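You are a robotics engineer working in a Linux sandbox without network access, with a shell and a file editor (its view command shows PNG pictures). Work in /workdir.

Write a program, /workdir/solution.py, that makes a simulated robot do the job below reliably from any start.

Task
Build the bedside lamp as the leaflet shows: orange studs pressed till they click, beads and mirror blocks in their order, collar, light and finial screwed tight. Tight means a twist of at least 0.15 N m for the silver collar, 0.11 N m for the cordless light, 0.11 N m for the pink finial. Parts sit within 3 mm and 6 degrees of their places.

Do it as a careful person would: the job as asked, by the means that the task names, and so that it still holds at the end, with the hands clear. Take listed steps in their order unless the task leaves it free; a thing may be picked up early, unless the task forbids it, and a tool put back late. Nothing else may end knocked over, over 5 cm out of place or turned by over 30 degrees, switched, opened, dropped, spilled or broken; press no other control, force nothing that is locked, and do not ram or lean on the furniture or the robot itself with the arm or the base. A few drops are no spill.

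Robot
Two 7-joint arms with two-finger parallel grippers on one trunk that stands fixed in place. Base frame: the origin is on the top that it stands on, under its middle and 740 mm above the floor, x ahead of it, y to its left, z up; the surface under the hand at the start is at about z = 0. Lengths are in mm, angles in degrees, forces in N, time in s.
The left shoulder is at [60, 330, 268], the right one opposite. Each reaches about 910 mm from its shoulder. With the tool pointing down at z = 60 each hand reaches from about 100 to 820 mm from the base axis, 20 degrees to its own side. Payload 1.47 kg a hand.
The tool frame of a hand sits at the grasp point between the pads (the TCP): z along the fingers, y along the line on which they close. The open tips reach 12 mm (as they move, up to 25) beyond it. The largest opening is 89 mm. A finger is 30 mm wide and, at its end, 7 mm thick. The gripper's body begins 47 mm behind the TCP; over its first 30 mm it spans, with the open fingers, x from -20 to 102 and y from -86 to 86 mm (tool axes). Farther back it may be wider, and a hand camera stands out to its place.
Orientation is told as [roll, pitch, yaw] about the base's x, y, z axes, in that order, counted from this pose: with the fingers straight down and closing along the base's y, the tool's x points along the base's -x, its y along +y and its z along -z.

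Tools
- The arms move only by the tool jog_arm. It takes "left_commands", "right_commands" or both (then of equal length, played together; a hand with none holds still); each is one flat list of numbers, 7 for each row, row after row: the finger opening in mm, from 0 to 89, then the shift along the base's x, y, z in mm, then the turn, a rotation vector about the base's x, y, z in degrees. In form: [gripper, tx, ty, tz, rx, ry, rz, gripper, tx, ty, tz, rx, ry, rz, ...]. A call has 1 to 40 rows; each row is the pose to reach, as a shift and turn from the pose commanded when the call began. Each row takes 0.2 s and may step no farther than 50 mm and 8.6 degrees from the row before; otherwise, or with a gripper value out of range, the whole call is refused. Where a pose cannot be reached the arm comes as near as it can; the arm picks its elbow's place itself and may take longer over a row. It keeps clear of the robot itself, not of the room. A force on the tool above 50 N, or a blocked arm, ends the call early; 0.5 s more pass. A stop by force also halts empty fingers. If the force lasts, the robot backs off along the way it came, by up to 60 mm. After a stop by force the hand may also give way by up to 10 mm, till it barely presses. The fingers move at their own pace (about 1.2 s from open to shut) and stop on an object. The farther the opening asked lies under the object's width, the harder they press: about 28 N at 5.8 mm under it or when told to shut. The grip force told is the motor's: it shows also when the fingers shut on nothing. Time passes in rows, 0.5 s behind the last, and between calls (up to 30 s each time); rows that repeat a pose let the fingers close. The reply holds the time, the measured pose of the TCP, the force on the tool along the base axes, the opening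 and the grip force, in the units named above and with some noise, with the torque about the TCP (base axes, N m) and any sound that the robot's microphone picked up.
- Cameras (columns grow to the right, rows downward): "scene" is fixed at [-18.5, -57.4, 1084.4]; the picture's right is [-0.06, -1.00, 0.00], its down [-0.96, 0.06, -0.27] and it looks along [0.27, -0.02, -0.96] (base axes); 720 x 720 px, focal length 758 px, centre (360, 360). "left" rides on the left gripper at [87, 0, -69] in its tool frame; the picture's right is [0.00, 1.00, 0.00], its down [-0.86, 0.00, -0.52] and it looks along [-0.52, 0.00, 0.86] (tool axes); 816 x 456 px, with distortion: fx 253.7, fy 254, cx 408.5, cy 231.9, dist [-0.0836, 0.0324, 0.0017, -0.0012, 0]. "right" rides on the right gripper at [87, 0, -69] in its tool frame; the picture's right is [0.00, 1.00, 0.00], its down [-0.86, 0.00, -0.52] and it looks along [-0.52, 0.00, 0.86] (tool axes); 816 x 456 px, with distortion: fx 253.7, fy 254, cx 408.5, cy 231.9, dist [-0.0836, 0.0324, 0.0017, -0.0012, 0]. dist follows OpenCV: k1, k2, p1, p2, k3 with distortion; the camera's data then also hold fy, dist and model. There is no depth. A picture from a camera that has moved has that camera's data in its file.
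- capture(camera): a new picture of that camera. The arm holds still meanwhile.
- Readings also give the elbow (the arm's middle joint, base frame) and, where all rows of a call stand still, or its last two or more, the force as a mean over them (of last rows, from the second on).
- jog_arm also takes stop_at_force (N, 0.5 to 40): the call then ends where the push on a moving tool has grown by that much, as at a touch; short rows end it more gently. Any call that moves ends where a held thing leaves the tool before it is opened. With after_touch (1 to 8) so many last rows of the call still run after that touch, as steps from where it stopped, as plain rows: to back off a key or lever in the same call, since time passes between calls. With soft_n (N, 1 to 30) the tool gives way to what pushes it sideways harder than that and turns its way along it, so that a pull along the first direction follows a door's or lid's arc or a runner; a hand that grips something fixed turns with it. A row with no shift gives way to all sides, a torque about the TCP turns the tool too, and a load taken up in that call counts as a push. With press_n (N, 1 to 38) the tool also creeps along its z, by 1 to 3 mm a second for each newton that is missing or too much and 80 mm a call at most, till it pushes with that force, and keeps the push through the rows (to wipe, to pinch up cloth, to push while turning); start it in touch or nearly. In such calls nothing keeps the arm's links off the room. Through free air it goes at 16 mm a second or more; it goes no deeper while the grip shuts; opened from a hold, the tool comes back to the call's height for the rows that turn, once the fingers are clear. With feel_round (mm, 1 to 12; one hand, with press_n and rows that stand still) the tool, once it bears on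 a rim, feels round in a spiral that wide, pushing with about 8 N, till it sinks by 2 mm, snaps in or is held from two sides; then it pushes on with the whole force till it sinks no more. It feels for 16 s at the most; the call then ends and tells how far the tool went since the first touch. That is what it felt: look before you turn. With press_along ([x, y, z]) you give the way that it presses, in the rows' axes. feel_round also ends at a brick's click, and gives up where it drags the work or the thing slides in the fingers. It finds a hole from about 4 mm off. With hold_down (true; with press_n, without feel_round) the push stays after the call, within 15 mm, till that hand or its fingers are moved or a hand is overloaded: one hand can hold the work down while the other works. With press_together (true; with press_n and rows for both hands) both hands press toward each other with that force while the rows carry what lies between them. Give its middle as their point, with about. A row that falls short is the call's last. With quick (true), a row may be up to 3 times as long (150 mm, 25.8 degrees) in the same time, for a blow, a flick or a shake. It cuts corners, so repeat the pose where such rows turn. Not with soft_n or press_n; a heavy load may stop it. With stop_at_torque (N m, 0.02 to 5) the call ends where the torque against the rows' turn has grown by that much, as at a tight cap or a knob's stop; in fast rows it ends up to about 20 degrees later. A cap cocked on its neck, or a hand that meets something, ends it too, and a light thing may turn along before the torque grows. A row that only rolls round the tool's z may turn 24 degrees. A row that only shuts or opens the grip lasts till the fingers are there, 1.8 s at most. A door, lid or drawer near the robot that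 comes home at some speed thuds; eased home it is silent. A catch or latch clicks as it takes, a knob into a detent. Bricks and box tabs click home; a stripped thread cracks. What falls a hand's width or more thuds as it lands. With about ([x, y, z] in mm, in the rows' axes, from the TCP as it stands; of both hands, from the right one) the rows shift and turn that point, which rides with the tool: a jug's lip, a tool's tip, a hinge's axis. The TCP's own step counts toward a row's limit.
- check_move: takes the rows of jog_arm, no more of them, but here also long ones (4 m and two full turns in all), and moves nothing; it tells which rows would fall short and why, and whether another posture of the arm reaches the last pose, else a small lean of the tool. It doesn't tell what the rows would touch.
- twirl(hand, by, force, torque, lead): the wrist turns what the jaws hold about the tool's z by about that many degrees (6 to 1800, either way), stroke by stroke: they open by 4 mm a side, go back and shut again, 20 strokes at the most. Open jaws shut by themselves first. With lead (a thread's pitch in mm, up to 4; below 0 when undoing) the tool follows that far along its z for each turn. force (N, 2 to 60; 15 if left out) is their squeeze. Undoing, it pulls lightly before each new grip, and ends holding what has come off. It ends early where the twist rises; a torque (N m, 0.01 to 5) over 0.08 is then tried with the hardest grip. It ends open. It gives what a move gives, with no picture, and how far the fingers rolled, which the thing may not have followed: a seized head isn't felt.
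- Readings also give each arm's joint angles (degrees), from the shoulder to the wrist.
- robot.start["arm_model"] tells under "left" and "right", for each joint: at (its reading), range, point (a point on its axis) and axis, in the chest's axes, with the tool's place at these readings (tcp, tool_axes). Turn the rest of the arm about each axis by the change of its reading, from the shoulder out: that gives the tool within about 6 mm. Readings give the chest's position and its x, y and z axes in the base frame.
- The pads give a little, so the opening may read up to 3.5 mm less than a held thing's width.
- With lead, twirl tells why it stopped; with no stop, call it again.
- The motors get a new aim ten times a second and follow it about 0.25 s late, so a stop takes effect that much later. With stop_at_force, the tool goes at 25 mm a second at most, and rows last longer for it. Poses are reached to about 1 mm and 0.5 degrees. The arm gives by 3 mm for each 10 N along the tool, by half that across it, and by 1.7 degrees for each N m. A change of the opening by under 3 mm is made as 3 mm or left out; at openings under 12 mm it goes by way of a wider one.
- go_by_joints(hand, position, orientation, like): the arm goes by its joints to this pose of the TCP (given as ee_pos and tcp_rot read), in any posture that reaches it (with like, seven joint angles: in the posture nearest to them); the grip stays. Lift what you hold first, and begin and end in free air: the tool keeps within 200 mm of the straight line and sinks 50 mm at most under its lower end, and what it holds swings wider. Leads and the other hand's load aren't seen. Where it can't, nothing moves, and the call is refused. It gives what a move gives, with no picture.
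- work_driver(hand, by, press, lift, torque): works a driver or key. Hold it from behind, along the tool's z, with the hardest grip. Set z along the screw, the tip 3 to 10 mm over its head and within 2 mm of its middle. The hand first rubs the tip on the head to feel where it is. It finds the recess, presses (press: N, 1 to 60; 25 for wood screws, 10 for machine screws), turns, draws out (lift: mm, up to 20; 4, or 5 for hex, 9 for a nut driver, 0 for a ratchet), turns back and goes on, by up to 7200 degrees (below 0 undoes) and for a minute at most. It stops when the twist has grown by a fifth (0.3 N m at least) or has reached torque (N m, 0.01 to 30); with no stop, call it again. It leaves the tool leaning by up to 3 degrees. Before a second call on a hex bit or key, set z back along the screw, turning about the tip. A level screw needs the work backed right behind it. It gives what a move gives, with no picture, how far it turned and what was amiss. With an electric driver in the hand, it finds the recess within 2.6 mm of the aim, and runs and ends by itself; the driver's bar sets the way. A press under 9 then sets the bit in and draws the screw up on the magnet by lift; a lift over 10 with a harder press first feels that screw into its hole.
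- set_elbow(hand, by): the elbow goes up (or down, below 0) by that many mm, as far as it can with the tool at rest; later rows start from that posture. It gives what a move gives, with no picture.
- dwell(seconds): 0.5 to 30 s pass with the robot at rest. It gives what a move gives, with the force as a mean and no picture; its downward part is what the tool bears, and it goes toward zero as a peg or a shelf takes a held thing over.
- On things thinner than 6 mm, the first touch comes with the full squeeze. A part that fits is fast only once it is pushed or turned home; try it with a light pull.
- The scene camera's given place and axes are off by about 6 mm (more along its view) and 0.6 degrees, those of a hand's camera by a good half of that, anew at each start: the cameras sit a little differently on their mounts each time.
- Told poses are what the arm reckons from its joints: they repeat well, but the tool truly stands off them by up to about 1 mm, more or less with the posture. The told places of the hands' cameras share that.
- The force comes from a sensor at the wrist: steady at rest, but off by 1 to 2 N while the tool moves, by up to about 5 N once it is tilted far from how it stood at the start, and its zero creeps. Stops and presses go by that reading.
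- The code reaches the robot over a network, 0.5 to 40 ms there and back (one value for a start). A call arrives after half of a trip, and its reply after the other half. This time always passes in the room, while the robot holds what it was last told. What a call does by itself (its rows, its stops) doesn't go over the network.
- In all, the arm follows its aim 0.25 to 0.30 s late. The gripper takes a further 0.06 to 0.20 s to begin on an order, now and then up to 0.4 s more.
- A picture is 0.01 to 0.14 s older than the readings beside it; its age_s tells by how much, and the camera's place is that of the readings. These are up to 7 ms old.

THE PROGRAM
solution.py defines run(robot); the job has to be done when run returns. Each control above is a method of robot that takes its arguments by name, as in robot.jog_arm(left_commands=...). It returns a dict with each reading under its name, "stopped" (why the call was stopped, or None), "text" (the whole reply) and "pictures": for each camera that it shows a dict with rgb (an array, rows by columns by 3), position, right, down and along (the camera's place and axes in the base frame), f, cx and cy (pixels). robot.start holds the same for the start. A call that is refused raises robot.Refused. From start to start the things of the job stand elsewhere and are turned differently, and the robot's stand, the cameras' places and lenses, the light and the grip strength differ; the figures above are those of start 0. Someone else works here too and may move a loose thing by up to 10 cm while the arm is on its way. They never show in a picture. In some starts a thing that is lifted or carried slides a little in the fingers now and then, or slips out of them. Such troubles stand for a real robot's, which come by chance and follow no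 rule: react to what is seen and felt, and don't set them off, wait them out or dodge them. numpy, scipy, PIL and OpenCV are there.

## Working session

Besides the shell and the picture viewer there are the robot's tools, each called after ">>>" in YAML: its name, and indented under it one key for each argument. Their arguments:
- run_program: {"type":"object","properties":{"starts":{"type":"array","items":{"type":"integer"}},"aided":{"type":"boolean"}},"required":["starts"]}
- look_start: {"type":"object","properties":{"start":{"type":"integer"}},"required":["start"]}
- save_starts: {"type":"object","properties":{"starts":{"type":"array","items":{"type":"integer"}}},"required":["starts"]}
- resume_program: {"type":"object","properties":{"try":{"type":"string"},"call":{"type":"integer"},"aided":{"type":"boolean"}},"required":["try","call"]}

Start 0 reads:
time: 0.0
left_ee_pos: [439.1, 143.5, 280.3]
left_tcp_rot: [0.0, 0.0, 0.0]
left_contact_force: [0.0, 0.0, 0.0]
left_moment: [0.0, 0.0, 0.0]
left_grip_width: 88.8
left_grasp_force: 0.0
left_joint angles: [73.9, -15.0, -43.0, 119.4, -10.7, 71.9, -144.8]
left_elbow: [84.0, 377.0, 561.0]
right_ee_pos: [377.6, -267.5, 320.2]
right_tcp_rot: [0.0, -0.1, 0.4]
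right_contact_force: [0.0, 0.0, 0.0]
right_moment: [0.0, 0.0, 0.0]
right_grip_width: 88.8
right_grasp_force: 0.1
right_joint angles: [72.4, -46.1, -41.3, 128.1, -28.4, 89.8, -139.2]
right_elbow: [38.1, -516.1, 500.0]
chest position: [0.0, 0.1, 267.8]
chest axes: [[1.0, 0.0004, 0.0], [-0.0004, 1.0, 0.0], [0.0, 0.0, 1.0]]
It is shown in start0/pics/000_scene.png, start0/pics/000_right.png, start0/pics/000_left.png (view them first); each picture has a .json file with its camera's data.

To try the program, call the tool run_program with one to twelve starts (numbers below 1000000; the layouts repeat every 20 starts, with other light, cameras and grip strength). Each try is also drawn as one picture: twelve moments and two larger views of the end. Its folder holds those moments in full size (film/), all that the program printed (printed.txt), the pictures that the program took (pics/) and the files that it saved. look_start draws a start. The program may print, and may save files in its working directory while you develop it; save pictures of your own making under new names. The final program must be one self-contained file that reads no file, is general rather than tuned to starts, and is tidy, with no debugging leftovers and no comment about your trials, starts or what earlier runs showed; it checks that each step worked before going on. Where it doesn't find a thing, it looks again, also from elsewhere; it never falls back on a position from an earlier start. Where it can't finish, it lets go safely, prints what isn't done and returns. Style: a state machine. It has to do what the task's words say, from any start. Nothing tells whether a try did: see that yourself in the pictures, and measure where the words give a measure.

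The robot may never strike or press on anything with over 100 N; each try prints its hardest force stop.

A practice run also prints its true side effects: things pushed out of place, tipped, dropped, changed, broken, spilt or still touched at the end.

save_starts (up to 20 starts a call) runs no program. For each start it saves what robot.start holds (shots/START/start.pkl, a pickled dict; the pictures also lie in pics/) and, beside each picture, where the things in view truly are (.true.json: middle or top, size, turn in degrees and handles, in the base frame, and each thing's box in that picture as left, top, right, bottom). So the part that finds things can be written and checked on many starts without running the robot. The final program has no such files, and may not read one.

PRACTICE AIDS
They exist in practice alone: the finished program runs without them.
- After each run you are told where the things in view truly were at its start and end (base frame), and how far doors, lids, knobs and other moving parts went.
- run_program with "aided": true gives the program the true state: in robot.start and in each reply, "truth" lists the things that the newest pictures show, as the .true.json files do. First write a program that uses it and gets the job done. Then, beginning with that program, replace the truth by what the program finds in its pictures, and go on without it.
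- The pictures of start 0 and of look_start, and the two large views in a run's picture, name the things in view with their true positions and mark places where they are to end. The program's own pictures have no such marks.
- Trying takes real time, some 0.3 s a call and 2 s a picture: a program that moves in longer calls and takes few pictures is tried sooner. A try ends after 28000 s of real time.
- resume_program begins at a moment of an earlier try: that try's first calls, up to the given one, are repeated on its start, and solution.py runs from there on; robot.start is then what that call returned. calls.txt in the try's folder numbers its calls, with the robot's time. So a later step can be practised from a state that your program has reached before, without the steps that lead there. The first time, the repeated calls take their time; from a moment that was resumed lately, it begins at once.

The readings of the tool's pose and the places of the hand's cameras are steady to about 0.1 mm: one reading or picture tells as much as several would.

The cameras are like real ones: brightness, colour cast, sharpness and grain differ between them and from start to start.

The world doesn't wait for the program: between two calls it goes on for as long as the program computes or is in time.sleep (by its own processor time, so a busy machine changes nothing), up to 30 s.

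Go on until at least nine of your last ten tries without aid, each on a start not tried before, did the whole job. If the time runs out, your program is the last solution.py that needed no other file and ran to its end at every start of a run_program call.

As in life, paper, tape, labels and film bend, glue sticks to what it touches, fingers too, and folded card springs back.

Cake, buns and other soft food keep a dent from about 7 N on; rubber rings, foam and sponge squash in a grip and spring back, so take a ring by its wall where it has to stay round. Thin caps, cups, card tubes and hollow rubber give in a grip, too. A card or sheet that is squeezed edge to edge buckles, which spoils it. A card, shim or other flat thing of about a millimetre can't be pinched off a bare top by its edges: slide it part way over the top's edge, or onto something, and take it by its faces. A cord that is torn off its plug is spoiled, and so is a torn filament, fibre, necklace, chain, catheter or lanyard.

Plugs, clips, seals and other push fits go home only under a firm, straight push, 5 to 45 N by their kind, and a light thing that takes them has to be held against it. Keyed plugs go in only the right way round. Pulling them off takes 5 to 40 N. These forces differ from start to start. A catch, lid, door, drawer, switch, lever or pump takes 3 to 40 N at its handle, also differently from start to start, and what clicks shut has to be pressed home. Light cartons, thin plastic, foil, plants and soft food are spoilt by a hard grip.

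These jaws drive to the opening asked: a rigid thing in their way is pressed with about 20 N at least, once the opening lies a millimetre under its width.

```bash
cd /workdir; ls -laR . | head -50; cat start0/pics/*.json; nproc; free -g; python3 -c "import cv2, scipy, numpy; print(cv2.__version__, scipy.__version__, numpy.__version__)"
```

```text
.:
total 16
drwxr-xr-x  4 agent agent 4096 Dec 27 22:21 .
drwxr-xr-x 22 root  root  4096 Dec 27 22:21 ..
drwxr-xr-x  2 agent agent 4096 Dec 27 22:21 pics
drwxr-xr-x  3 agent agent 4096 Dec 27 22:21 start0

./pics:
total 8
drwxr-xr-x 2 agent agent 4096 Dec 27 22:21 .
drwxr-xr-x 4 agent agent 4096 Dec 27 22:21 ..

./start0:
total 12
drwxr-xr-x 3 agent agent 4096 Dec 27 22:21 .
drwxr-xr-x 4 agent agent 4096 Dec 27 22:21 ..
drwxr-xr-x 2 agent agent 4096 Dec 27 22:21 pics

./start0/pics:
total 1616
drwxr-xr-x 2 agent agent   4096 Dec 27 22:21 .
drwxr-xr-x 3 agent agent   4096 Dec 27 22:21 ..
-rw-r--r-- 1 agent agent    270 Jan  1  1970 000_left.json
-rw-r--r-- 1 agent agent 449914 Jan  1  1970 000_left.png
-rw-r--r-- 1 agent agent    269 Jan  1  1970 000_right.json
-rw-r--r-- 1 agent agent 521351 Jan  1  1970 000_right.png
-rw-r--r-- 1 agent agent    196 Jan  1  1970 000_scene.json
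-rw-r--r-- 1 agent agent 657951 Jan  1  1970 000_scene.png
{"position": [351.5, 144.0, 349.3], "right": [-0.0011, 1.0, -0.0001], "down": [0.8558, 0.001, 0.5172], "along": [0.5172, 0.0005, -0.8558], "f": 253.7, "cx": 408.5, "cy": 231.9, "fy": 254.0, "dist": [-0.0836, 0.0324, 0.0017, -0.0012, 0], "model": "radial", "age_s": 0.05}{"position": [290.3, -268.0, 389.5], "right": [-0.007, 1.0, -0.0001], "down": [0.8554, 0.006, 0.518], "along": [0.518, 0.0036, -0.8554], "f": 253.7, "cx": 408.5, "cy": 231.9, "fy": 254.0, "dist": [-0.0836, 0.0324, 0.0017, -0.0012, 0], "model": "radial", "age_s": 0.026}{"position": [-18.5, -57.4, 1084.4], "right": [-0.0595, -0.9982, 0.0], "down": [-0.9603, 0.0572, -0.2731], "along": [0.2726, -0.0162, -0.962], "f": 757.9, "cx": 360.0, "cy": 360.0, "age_s": 0.066}2
               total        used        free      shared  buff/cache   available
Mem:               3           0           3           0           0           3
Swap:              0           0           0
4.12.0 1.16.1 2.3.5
```

View /workdir/start0/pics/000_scene.png

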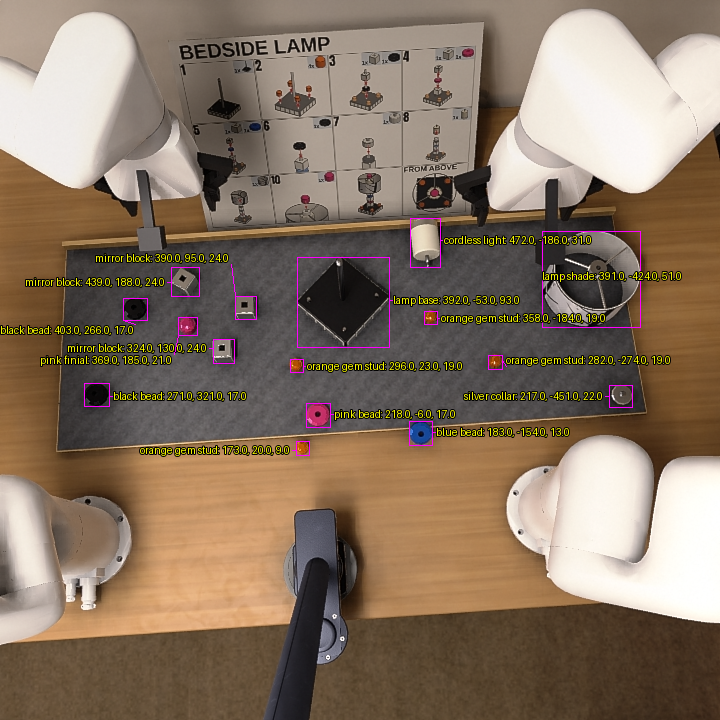

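View /workdir/start0/pics/000_right.png

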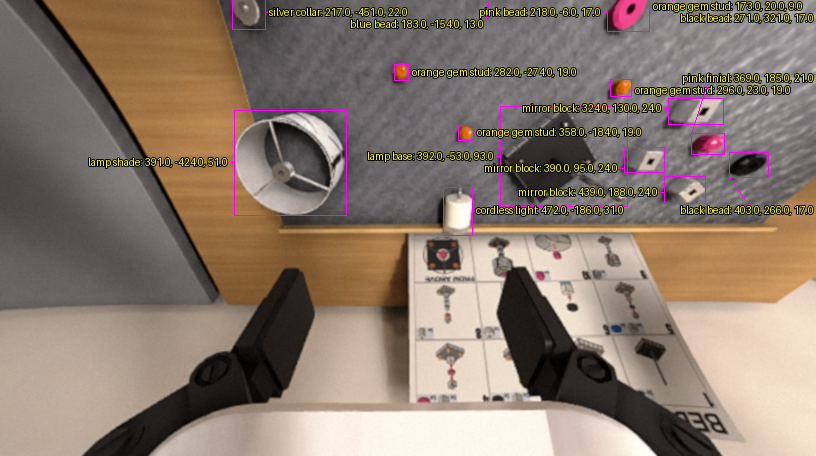

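View /workdir/start0/pics/000_left.png

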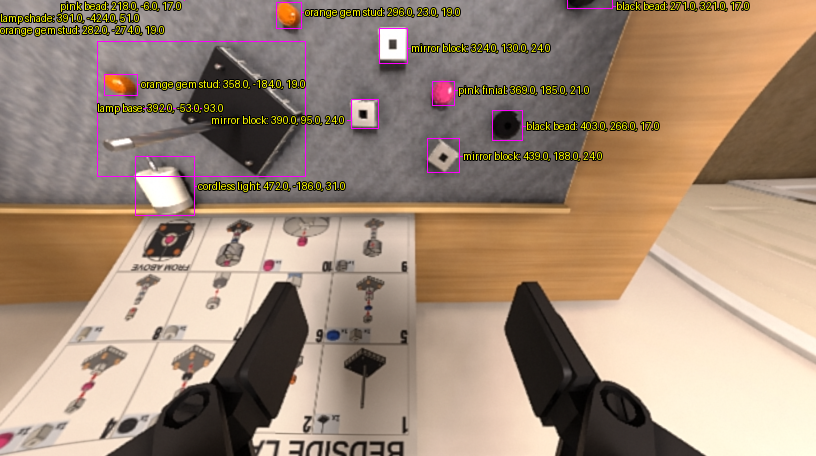

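>>> save_starts:
  starts: [0,1,2,3,4,5,6,7,8,9,10,11,12,13,14,15,16,17,18,19]

```text
shots/0: start.pkl, pics/000_scene.true.json, pics/000_right.true.json, pics/000_left.true.json
shots/1: start.pkl, pics/000_scene.true.json, pics/000_right.true.json, pics/000_left.true.json
shots/2: start.pkl, pics/000_scene.true.json, pics/000_right.true.json, pics/000_left.true.json
shots/3: start.pkl, pics/000_scene.true.json, pics/000_right.true.json, pics/000_left.true.json
shots/4: start.pkl, pics/000_scene.true.json, pics/000_right.true.json, pics/000_left.true.json
shots/5: start.pkl, pics/000_scene.true.json, pics/000_right.true.json, pics/000_left.true.json
shots/6: start.pkl, pics/000_scene.true.json, pics/000_right.true.json, pics/000_left.true.json
shots/7: start.pkl, pics/000_scene.true.json, pics/000_right.true.json, pics/000_left.true.json
shots/8: start.pkl, pics/000_scene.true.json, pics/000_right.true.json, pics/000_left.true.json
shots/9: start.pkl, pics/000_scene.true.json, pics/000_right.true.json, pics/000_left.true.json
shots/10: start.pkl, pics/000_scene.true.json, pics/000_right.true.json, pics/000_left.true.json
shots/11: start.pkl, pics/000_scene.true.json, pics/000_right.true.json, pics/000_left.true.json
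shots/12: start.pkl, pics/000_scene.true.json, pics/000_right.true.json, pics/000_left.true.json
shots/13: start.pkl, pics/000_scene.true.json, pics/000_right.true.json, pics/000_left.true.json
shots/14: start.pkl, pics/000_scene.true.json, pics/000_right.true.json, pics/000_left.true.json
shots/15: start.pkl, pics/000_scene.true.json, pics/000_right.true.json, pics/000_left.true.json
shots/16: start.pkl, pics/000_scene.true.json, pics/000_right.true.json, pics/000_left.true.json
shots/17: start.pkl, pics/000_scene.true.json, pics/000_right.true.json, pics/000_left.true.json
shots/18: start.pkl, pics/000_scene.true.json, pics/000_right.true.json, pics/000_left.true.json
shots/19: start.pkl, pics/000_scene.true.json, pics/000_right.true.json, pics/000_left.true.json
```

```bash
cd /workdir; ls -R shots | head -40; ls pics | head; cat shots/0/pics/*scene*.true.json | python3 -m json.tool | head -150
```

```text
shots:
0
1
10
11
12
13
14
15
16
17
18
19
2
3
4
5
6
7
8
9

shots/0:
pics
start.pkl

shots/0/pics:
000_left.json
000_left.png
000_left.true.json
000_right.json
000_right.png
000_right.true.json
000_scene.json
000_scene.png
000_scene.true.json

shots/1:
pics
start.pkl
{
    "time_s": 0.0,
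    "things": [
        {
            "name": "lamp base",
            "centre": [
                392.0,
                -53.0,
                93.0
            ],
            "size": [
                100.0,
                100.0,
                167.0
            ],
            "yaw": -45.0,
            "tilt": 0,
            "foot_top_z": [
                10.0,
                177.0
            ],
            "box": [
                297,
                257,
                389,
                347
            ]
        },
        {
            "name": "black bead",
            "centre": [
                271.0,
                321.0,
                17.0
            ],
            "size": [
                33.0,
                33.0,
                13.0
            ],
            "yaw": -154.0,
            "tilt": 0,
            "foot_top_z": [
                10.0,
                23.0
            ],
            "box": [
                84,
                383,
                109,
                406
            ]
        },
        {
            "name": "mirror block",
            "centre": [
                439.0,
                188.0,
                24.0
            ],
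            "size": [
                28.0,
                28.0,
                28.0
            ],
            "yaw": -124.0,
            "tilt": 0,
            "foot_top_z": [
                10.0,
                38.0
            ],
            "box": [
                171,
                267,
                199,
                296
            ]
        },
        {
            "name": "pink bead",
            "centre": [
                218.0,
                -6.0,
                17.0
            ],
            "size": [
                33.0,
                33.0,
                13.0
            ],
            "yaw": 21.0,
            "tilt": 0,
            "foot_top_z": [
                10.0,
                23.0
            ],
            "box": [
                306,
                403,
                330,
                427
            ]
        },
        {
            "name": "mirror block",
            "centre": [
                324.0,
                130.0,
                24.0
            ],
            "size": [
                28.0,
                28.0,
                28.0
            ],
            "yaw": 0.0,
            "tilt": 0,
            "foot_top_z": [
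                10.0,
                38.0
            ],
            "box": [
                213,
                339,
                234,
                363
            ]
        },
        {
            "name": "blue bead",
            "centre": [
                183.0,
                -154.0,
                13.0
            ],
            "size": [
                33.0,
                33.0,
                13.0
            ],
            "yaw": -90.0,
            "tilt": 28,
            "foot_top_z": [
                0.0,
                27.0
            ],
            "box": [
                409,
                421,
                432,
```

```bash
cd /workdir; cat > tt.py <<'E'
import json,sys
for s in map(int,sys.argv[1:]):
    d=json.load(open(f'shots/{s}/pics/000_scene.true.json'))
    print('start',s,[k for k in d if k!='things'])
    for t in d['things']:
        print('  ',t['name'].ljust(15),t['centre'],t['size'],t['yaw'],t['tilt'],t['foot_top_z'],{k:v for k,v in t.items() if k not in('name','centre','size','yaw','tilt','foot_top_z','box')})
E
python3 tt.py 0 1 2 3; python3 -c "
import pickle
d=pickle.load(open('shots/0/start.pkl','rb'))
for k,v in d.items():
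    if k=='pictures':
        for c,p in v.items(): print(c,{a:(b.shape if a=='rgb' else b) for a,b in p.items()})
    else: print(k,repr(v))
"
python3 -c "
import cv2
im=cv2.imread('shots/0/pics/000_scene.png')
cv2.imwrite('/tmp/a.png',cv2.resize(im[15:240,160:495],None,fx=4,fy=4,interpolation=cv2.INTER_CUBIC))
"
```

```text
start 0 ['time_s']
   lamp base       [392.0, -53.0, 93.0] [100.0, 100.0, 167.0] -45.0 0 [10.0, 177.0] {}
   black bead      [271.0, 321.0, 17.0] [33.0, 33.0, 13.0] -154.0 0 [10.0, 23.0] {}
   mirror block    [439.0, 188.0, 24.0] [28.0, 28.0, 28.0] -124.0 0 [10.0, 38.0] {}
   pink bead       [218.0, -6.0, 17.0] [33.0, 33.0, 13.0] 21.0 0 [10.0, 23.0] {}
   mirror block    [324.0, 130.0, 24.0] [28.0, 28.0, 28.0] 0.0 0 [10.0, 38.0] {}
   blue bead       [183.0, -154.0, 13.0] [33.0, 33.0, 13.0] -90.0 28 [0.0, 27.0] {}
   mirror block    [390.0, 95.0, 24.0] [28.0, 28.0, 28.0] 177.0 0 [10.0, 38.0] {}
   black bead      [403.0, 266.0, 17.0] [33.0, 33.0, 13.0] -40.0 0 [10.0, 23.0] {}
   lamp shade      [391.0, -424.0, 51.0] [124.0, 124.0, 82.0] -146.0 0 [10.0, 92.0] {}
   orange gem stud [282.0, -274.0, 19.0] [18.0, 18.0, 18.0] 90.0 0 [10.0, 28.0] {}
   orange gem stud [173.0, 20.0, 9.0] [18.0, 18.0, 18.0] 35.0 0 [0.0, 18.0] {}
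   orange gem stud [296.0, 23.0, 19.0] [18.0, 18.0, 18.0] -5.0 0 [10.0, 28.0] {}
   orange gem stud [358.0, -184.0, 19.0] [18.0, 18.0, 18.0] -32.0 0 [10.0, 28.0] {}
   silver collar   [217.0, -451.0, 22.0] [29.0, 29.0, 24.0] 150.0 0 [10.0, 34.0] {}
   cordless light  [472.0, -186.0, 31.0] [42.0, 42.0, 73.0] 170.0 90 [10.0, 52.0] {}
   pink finial     [369.0, 185.0, 21.0] [24.0, 24.0, 22.0] -119.0 0 [10.0, 32.0] {}
start 1 ['time_s']
   lamp base       [366.0, 56.0, 93.0] [100.0, 100.0, 167.0] -92.0 0 [10.0, 177.0] {}
   black bead      [70.0, 59.0, 7.0] [33.0, 33.0, 13.0] 153.0 0 [0.0, 13.0] {}
   mirror block    [290.0, 403.0, 24.0] [28.0, 28.0, 28.0] -88.0 0 [10.0, 38.0] {}
   pink bead       [160.0, 227.0, 17.0] [33.0, 33.0, 13.0] 61.0 0 [10.0, 23.0] {}
   mirror block    [304.0, 334.0, 24.0] [28.0, 28.0, 28.0] -14.0 0 [10.0, 38.0] {}
   blue bead       [190.0, -26.0, 17.0] [33.0, 33.0, 13.0] -1.0 0 [10.0, 23.0] {}
   mirror block    [345.0, 138.0, 24.0] [28.0, 28.0, 28.0] -178.0 0 [10.0, 38.0] {}
   black bead      [347.0, 233.0, 17.0] [33.0, 33.0, 13.0] 3.0 0 [10.0, 23.0] {}
   lamp shade      [317.0, -318.0, 51.0] [124.0, 124.0, 82.0] 129.0 0 [10.0, 92.0] {}
   orange gem stud [207.0, -149.0, 19.0] [18.0, 18.0, 18.0] 32.0 0 [10.0, 28.0] {}
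   orange gem stud [155.0, -181.0, 19.0] [18.0, 18.0, 18.0] 21.0 0 [10.0, 28.0] {}
   orange gem stud [194.0, 38.0, 19.0] [18.0, 18.0, 18.0] -131.0 0 [10.0, 28.0] {}
   orange gem stud [352.0, -103.0, 19.0] [18.0, 18.0, 18.0] 15.0 0 [10.0, 28.0] {}
   silver collar   [442.0, -152.0, 22.0] [29.0, 29.0, 24.0] 115.0 0 [10.0, 34.0] {}
   cordless light  [428.0, -40.0, 31.0] [42.0, 42.0, 73.0] -106.0 90 [10.0, 52.0] {}
   pink finial     [294.0, 248.0, 21.0] [24.0, 24.0, 22.0] 21.0 0 [10.0, 32.0] {}
start 2 ['time_s']
   lamp base       [395.0, -30.0, 93.0] [100.0, 100.0, 167.0] 149.0 0 [10.0, 177.0] {}
   black bead      [283.0, -61.0, 17.0] [33.0, 33.0, 13.0] 131.0 0 [10.0, 23.0] {}
   mirror block    [370.0, 259.0, 24.0] [28.0, 28.0, 28.0] 45.0 0 [10.0, 38.0] {}
   pink bead       [184.0, 260.0, 14.0] [33.0, 33.0, 13.0] 76.0 34 [-3.0, 31.0] {}
   mirror block    [474.0, 298.0, 24.0] [28.0, 28.0, 28.0] 40.0 0 [10.0, 38.0] {}
   blue bead       [250.0, 15.0, 17.0] [33.0, 33.0, 13.0] 93.0 0 [10.0, 23.0] {}
   mirror block    [367.0, 114.0, 24.0] [28.0, 28.0, 28.0] -60.0 0 [10.0, 38.0] {}
   black bead      [308.0, 355.0, 17.0] [33.0, 33.0, 13.0] 130.0 0 [10.0, 23.0] {}
   lamp shade      [395.0, -285.0, 51.0] [124.0, 124.0, 82.0] -90.0 0 [10.0, 92.0] {}
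   orange gem stud [168.0, 82.0, 9.0] [18.0, 18.0, 18.0] 119.0 0 [0.0, 18.0] {}
   orange gem stud [142.0, -22.0, 9.0] [18.0, 18.0, 18.0] 107.0 0 [0.0, 18.0] {}
   orange gem stud [267.0, -309.0, 19.0] [18.0, 18.0, 18.0] -55.0 0 [10.0, 28.0] {}
   orange gem stud [497.0, -280.0, 19.0] [18.0, 18.0, 18.0] 25.0 0 [10.0, 28.0] {}
   silver collar   [365.0, -384.0, 22.0] [29.0, 29.0, 24.0] -51.0 0 [10.0, 34.0] {}
   cordless light  [376.0, -139.0, 31.0] [42.0, 42.0, 73.0] 119.0 90 [10.0, 52.0] {}
   pink finial     [495.0, 62.0, 21.0] [24.0, 24.0, 22.0] -159.0 0 [10.0, 32.0] {}
start 3 ['time_s']
   lamp base       [393.0, 17.0, 93.0] [100.0, 100.0, 167.0] 12.0 0 [10.0, 177.0] {}
   black bead      [55.0, 74.0, 7.0] [33.0, 33.0, 13.0] 170.0 0 [0.0, 13.0] {}
   mirror block    [407.0, 354.0, 24.0] [28.0, 28.0, 28.0] -69.0 0 [10.0, 38.0] {}
   pink bead       [201.0, 31.0, 17.0] [33.0, 33.0, 13.0] -9.0 0 [10.0, 23.0] {}
   mirror block    [493.0, 190.0, 24.0] [28.0, 28.0, 28.0] 60.0 0 [10.0, 38.0] {}
   blue bead       [218.0, 112.0, 17.0] [33.0, 33.0, 13.0] 67.0 0 [10.0, 23.0] {}
   mirror block    [310.0, 156.0, 24.0] [28.0, 28.0, 28.0] 99.0 0 [10.0, 38.0] {}
   black bead      [458.0, 275.0, 17.0] [33.0, 33.0, 13.0] 116.0 0 [10.0, 23.0] {}
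   lamp shade      [242.0, -359.0, 51.0] [124.0, 124.0, 82.0] -8.0 0 [10.0, 92.0] {}
   orange gem stud [161.0, -256.0, 9.0] [18.0, 18.0, 18.0] 12.0 0 [0.0, 18.0] {}
   orange gem stud [241.0, -71.0, 19.0] [18.0, 18.0, 18.0] 75.0 0 [10.0, 28.0] {}
   orange gem stud [168.0, -116.0, 8.0] [18.0, 18.0, 18.0] -59.0 90 [-3.0, 20.0] {}
   orange gem stud [412.0, -152.0, 19.0] [18.0, 18.0, 18.0] -91.0 0 [10.0, 28.0] {}
   silver collar   [375.0, -110.0, 22.0] [29.0, 29.0, 24.0] 81.0 0 [10.0, 34.0] {}
   cordless light  [472.0, -124.0, 31.0] [42.0, 42.0, 73.0] 70.0 90 [10.0, 52.0] {}
   pink finial     [485.0, -14.0, 21.0] [24.0, 24.0, 22.0] 136.0 0 [10.0, 32.0] {}
stopped None
text 'time: 0.0\nleft_ee_pos: [439.1, 143.5, 280.3]\nleft_tcp_rot: [0.0, 0.0, 0.0]\nleft_contact_force: [0.0, 0.0, 0.0]\nleft_moment: [0.0, 0.0, 0.0]\nleft_grip_width: 88.8\nleft_grasp_force: 0.0\nleft_joint angles: [73.9, -15.0, -43.0, 119.4, -10.7, 71.9, -144.8]\nleft_elbow: [84.0, 377.0, 561.0]\nright_ee_pos: [377.6, -267.5, 320.2]\nright_tcp_rot: [0.0, -0.1, 0.4]\nright_contact_force: [0.0, 0.0, 0.0]\nright_moment: [0.0, 0.0, 0.0]\nright_grip_width: 88.8\nright_grasp_force: 0.1\nright_joint angles: [72.4, -46.1, -41.3, 128.1, -28.4, 89.8, -139.2]\nright_elbow: [38.1, -516.1, 500.0]\nchest position: [0.0, 0.1, 267.8]\nchest axes: [[1.0, 0.0004, 0.0], [-0.0004, 1.0, 0.0], [0.0, 0.0, 1.0]]'
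time 0.0
left_ee_pos [439.1, 143.5, 280.3]
left_tcp_rot [0.0, 0.0, 0.0]
left_contact_force [0.0, 0.0, 0.0]
left_moment [0.0, 0.0, 0.0]
left_grip_width 88.8
left_grasp_force 0.0
left_joint angles [73.9, -15.0, -43.0, 119.4, -10.7, 71.9, -144.8]
left_elbow [84.0, 377.0, 561.0]
right_ee_pos [377.6, -267.5, 320.2]
right_tcp_rot [0.0, -0.1, 0.4]
right_contact_force [0.0, 0.0, 0.0]
right_moment [0.0, 0.0, 0.0]
right_grip_width 88.8
right_grasp_force 0.1
right_joint angles [72.4, -46.1, -41.3, 128.1, -28.4, 89.8, -139.2]
right_elbow [38.1, -516.1, 500.0]
chest position [0.0, 0.1, 267.8]
chest axes [[1.0, 0.0004, 0.0], [-0.0004, 1.0, 0.0], [0.0, 0.0, 1.0]]
scene {'position': array([ -18.5,  -57.4, 1084.4]), 'right': array([-0.0595, -0.9982,  0.    ]), 'down': array([-0.9603,  0.0572, -0.2731]), 'along': array([ 0.2726, -0.0162, -0.962 ]), 'f': 757.9, 'cx': 360.0, 'cy': 360.0, 'age_s': 0.066, 'rgb': (720, 720, 3)}
right {'position': array([ 290.3, -268. ,  389.5]), 'right': array([-7.e-03,  1.e+00, -1.e-04]), 'down': array([0.8554, 0.006 , 0.518 ]), 'along': array([ 0.518 ,  0.0036, -0.8554]), 'f': 253.7, 'cx': 408.5, 'cy': 231.9, 'fy': 254.0, 'dist': array([-0.0836,  0.0324,  0.0017, -0.0012,  0.    ]), 'model': 'radial', 'age_s': 0.026, 'rgb': (456, 816, 3)}
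left {'position': array([351.5, 144. , 349.3]), 'right': array([-1.1e-03,  1.0e+00, -1.0e-04]), 'down': array([0.8558, 0.001 , 0.5172]), 'along': array([ 5.172e-01,  5.000e-04, -8.558e-01]), 'f': 253.7, 'cx': 408.5, 'cy': 231.9, 'fy': 254.0, 'dist': array([-0.0836,  0.0324,  0.0017, -0.0012,  0.    ]), 'model': 'radial', 'age_s': 0.05, 'rgb': (456, 816, 3)}
arm_model {'left': {'at': [73.92, -14.96, -43.02, 119.42, -10.72, 71.95, -144.76], 'range': [[-175.0, 175.0], [-116.0, 118.0], [-175.0, 175.0], [-3.0, 181.0], [-175.0, 175.0], [-95.0, 178.0], [-175.0, 175.0]], 'point': [[60.0, 330.0, 0.0], [60.0, 330.0, 0.0], [39.0, 402.7, 283.1], [83.7, 377.0, 293.0], [377.3, 187.2, 259.2], [377.3, 187.2, 259.2], [439.4, 143.4, 162.2]], 'axis': [[0.0, 0.0, -1.0], [0.9609, 0.277, 0.0], [0.0715, -0.2481, -0.9661], [0.52, 0.8358, -0.1762], [-0.7765, 0.5485, 0.3101], [0.5771, 0.8167, 0.0006], [-0.0002, -0.0007, 1.0]], 'slides': [False, False, False, False, False, False, False], 'tcp': [439.4, 143.5, 12.4], 'tool_axes': [[-1.0, 0.0, -0.0002], [0.0, 1.0, 0.0007], [0.0002, 0.0007, -1.0]]}, 'right': {'at': [72.42, -46.11, -41.28, 128.12, -28.4, 89.8, -139.19], 'range': [[-175.0, 175.0], [-116.0, 118.0], [-175.0, 175.0], [-3.0, 181.0], [-175.0, 175.0], [-95.0, 178.0], [-175.0, 175.0]], 'point': [[60.0, -330.0, 0.0], [60.0, -330.0, 0.0], [-3.8, -531.3, 203.2], [37.5, -515.7, 231.6], [319.7, -318.0, 299.1], [319.7, -318.0, 299.1], [377.1, -267.9, 202.2]], 'axis': [[0.0, 0.0, 1.0], [-0.9533, 0.302, 0.0], [-0.2177, -0.687, 0.6933], [-0.5782, 0.663, 0.4755], [0.753, 0.658, -0.0019], [-0.658, 0.753, -0.0003], [0.0014, 0.0008, -1.0]], 'slides': [False, False, False, False, False, False, False], 'tcp': [377.3, -267.7, 52.4], 'tool_axes': [[-1.0, -0.0059, -0.0014], [-0.0059, 1.0, 0.0008], [0.0014, 0.0008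, -1.0]]}}
```

View /tmp/a.png

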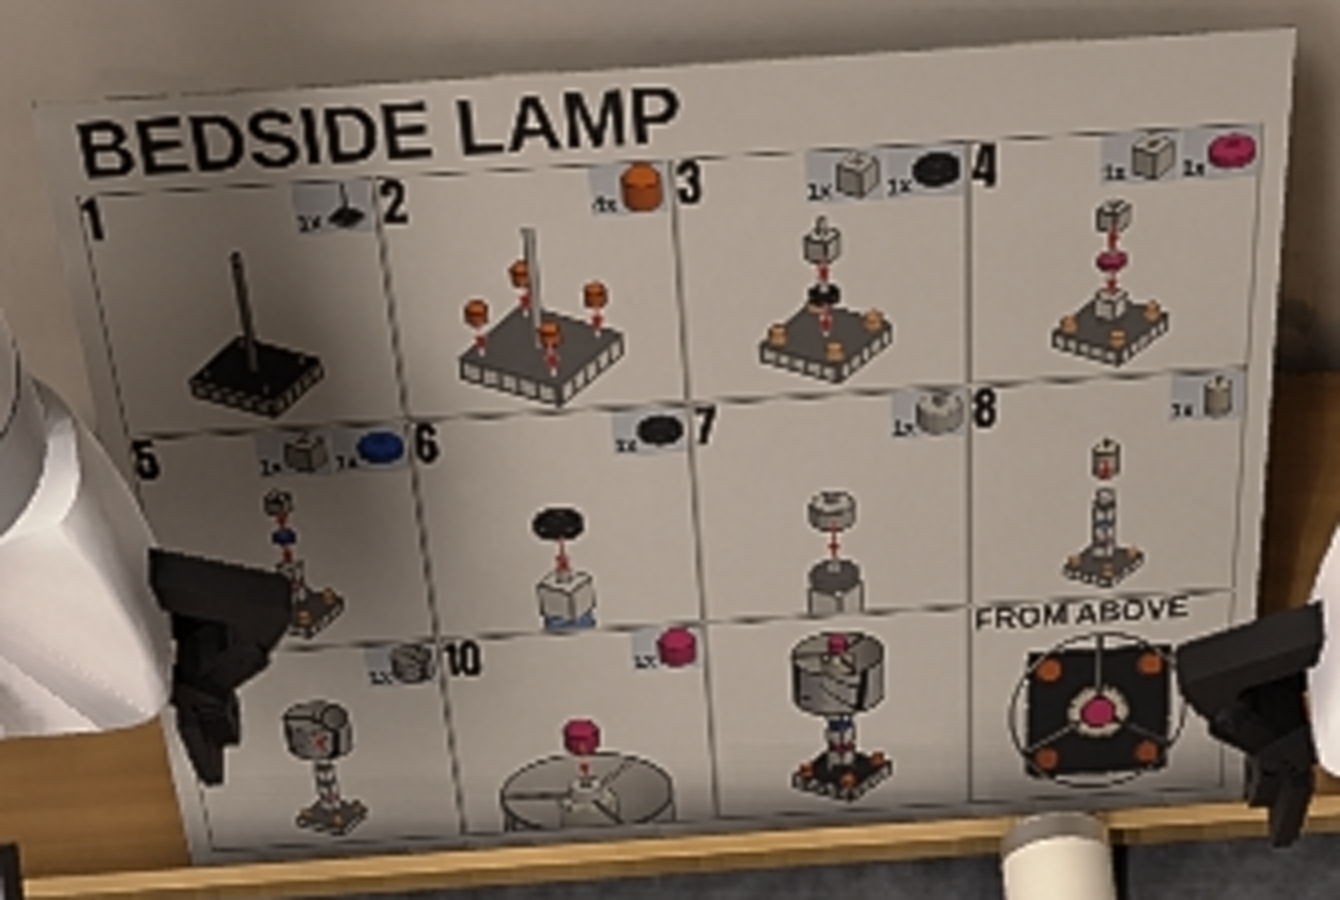

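```bash
cd /workdir; python3 -c "
import cv2, numpy as np
for k in range(5):
    ims=[cv2.imread(f'shots/{s}/pics/000_scene.png')[:560] for s in range(4*k,4*k+4)]
    cv2.imwrite(f'/tmp/m{k}.png',np.vstack([np.hstack(ims[:2]),np.hstack(ims[2:])]))
"; python3 tt.py $(seq 4 19) | awk '{$1=$1};1' | sed 's/\.0//g; s/{}//' > /tmp/all.txt; python3 - <<'E'
import json,collections
st=collections.defaultdict(list)
for s in range(20):
    d=json.load(open(f'/workdir/shots/{s}/pics/000_scene.true.json'))
    print(s,len(d['things']),[ (t['name'],t['centre'],t['tilt'],t['foot_top_z']) for t in d['things'] if (t['tilt']!=0 and t['name']!='cordless light') or (t['name']=='cordless light' and (t['tilt']!=90 or t['foot_top_z'][0]!=10))])
    for t in d['things']: st[t['name']].append(t['centre']+[t['foot_top_z'][0]]+t['size'])
import numpy as np
for k,v in st.items():
    v=np.array(v); print(k,len(v),v.min(0),v.max(0))
E
```

```text
0 16 [('blue bead', [183.0, -154.0, 13.0], 28, [0.0, 27.0])]
1 16 []
2 16 [('pink bead', [184.0, 260.0, 14.0], 34, [-3.0, 31.0])]
3 16 [('orange gem stud', [168.0, -116.0, 8.0], 90, [-3.0, 20.0])]
4 16 []
5 16 []
6 16 []
7 16 []
8 16 []
9 16 []
10 16 [('orange gem stud', [115.0, -129.0, 9.0], 180, [0.0, 18.0])]
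11 16 [('pink bead', [180.0, 189.0, 13.0], 24, [-1.0, 27.0])]
12 16 [('orange gem stud', [146.0, 59.0, 8.0], 90, [-3.0, 20.0])]
13 16 []
14 16 []
15 16 [('blue bead', [183.0, -19.0, 13.0], 30, [-3.0, 29.0])]
16 16 [('blue bead', [179.0, 268.0, 12.0], 25, [-3.0, 27.0])]
17 16 [('blue bead', [178.0, 212.0, 14.0], 31, [-3.0, 31.0])]
18 16 [('silver collar', [138.0, -445.0, 12.0], 146, [-9.0, 32.0])]
19 16 []
lamp base 20 [ 265. -118.   93.   10.  100.  100.  167.] [440. 137.  93.  10. 100. 100. 167.]
black bead 39 [  55. -141.    7.    0.   33.   33.   13.] [473. 415.  17.  10.  33.  33.  13.]
mirror block 60 [ 272. -173.   24.   10.   28.   28.   28.] [493. 451.  24.  10.  28.  28.  28.]
pink bead 20 [   2. -174.    7.   -3.   33.   33.   13.] [300. 369.  17.  10.  33.  33.  13.]
blue bead 20 [  86. -154.    7.   -3.   33.   33.   13.] [281. 466.  17.  10.  33.  33.  13.]
lamp shade 20 [ 242. -457.   51.   10.  124.  124.   82.] [ 450. -206.   51.   10.  124.  124.   82.]
orange gem stud 80 [ 115. -514.    8.   -3.   18.   18.   18.] [497. 128.  19.  10.  18.  18.  18.]
silver collar 20 [ 138. -480.   12.   -9.   29.   29.   24.] [493.  11.  22.  10.  29.  29.  24.]
cordless light 20 [ 272. -359.   31.   10.   42.   42.   73.] [484. -30.  31.  10.  42.  42.  73.]
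pink finial 20 [ 294. -184.   21.   10.   24.   24.   22.] [500. 443.  21.  10.  24.  24.  22.]
leaflet 1 [627.  45. 133.   0. 420. 193. 265.] [627.  45. 133.   0. 420. 193. 265.]
```

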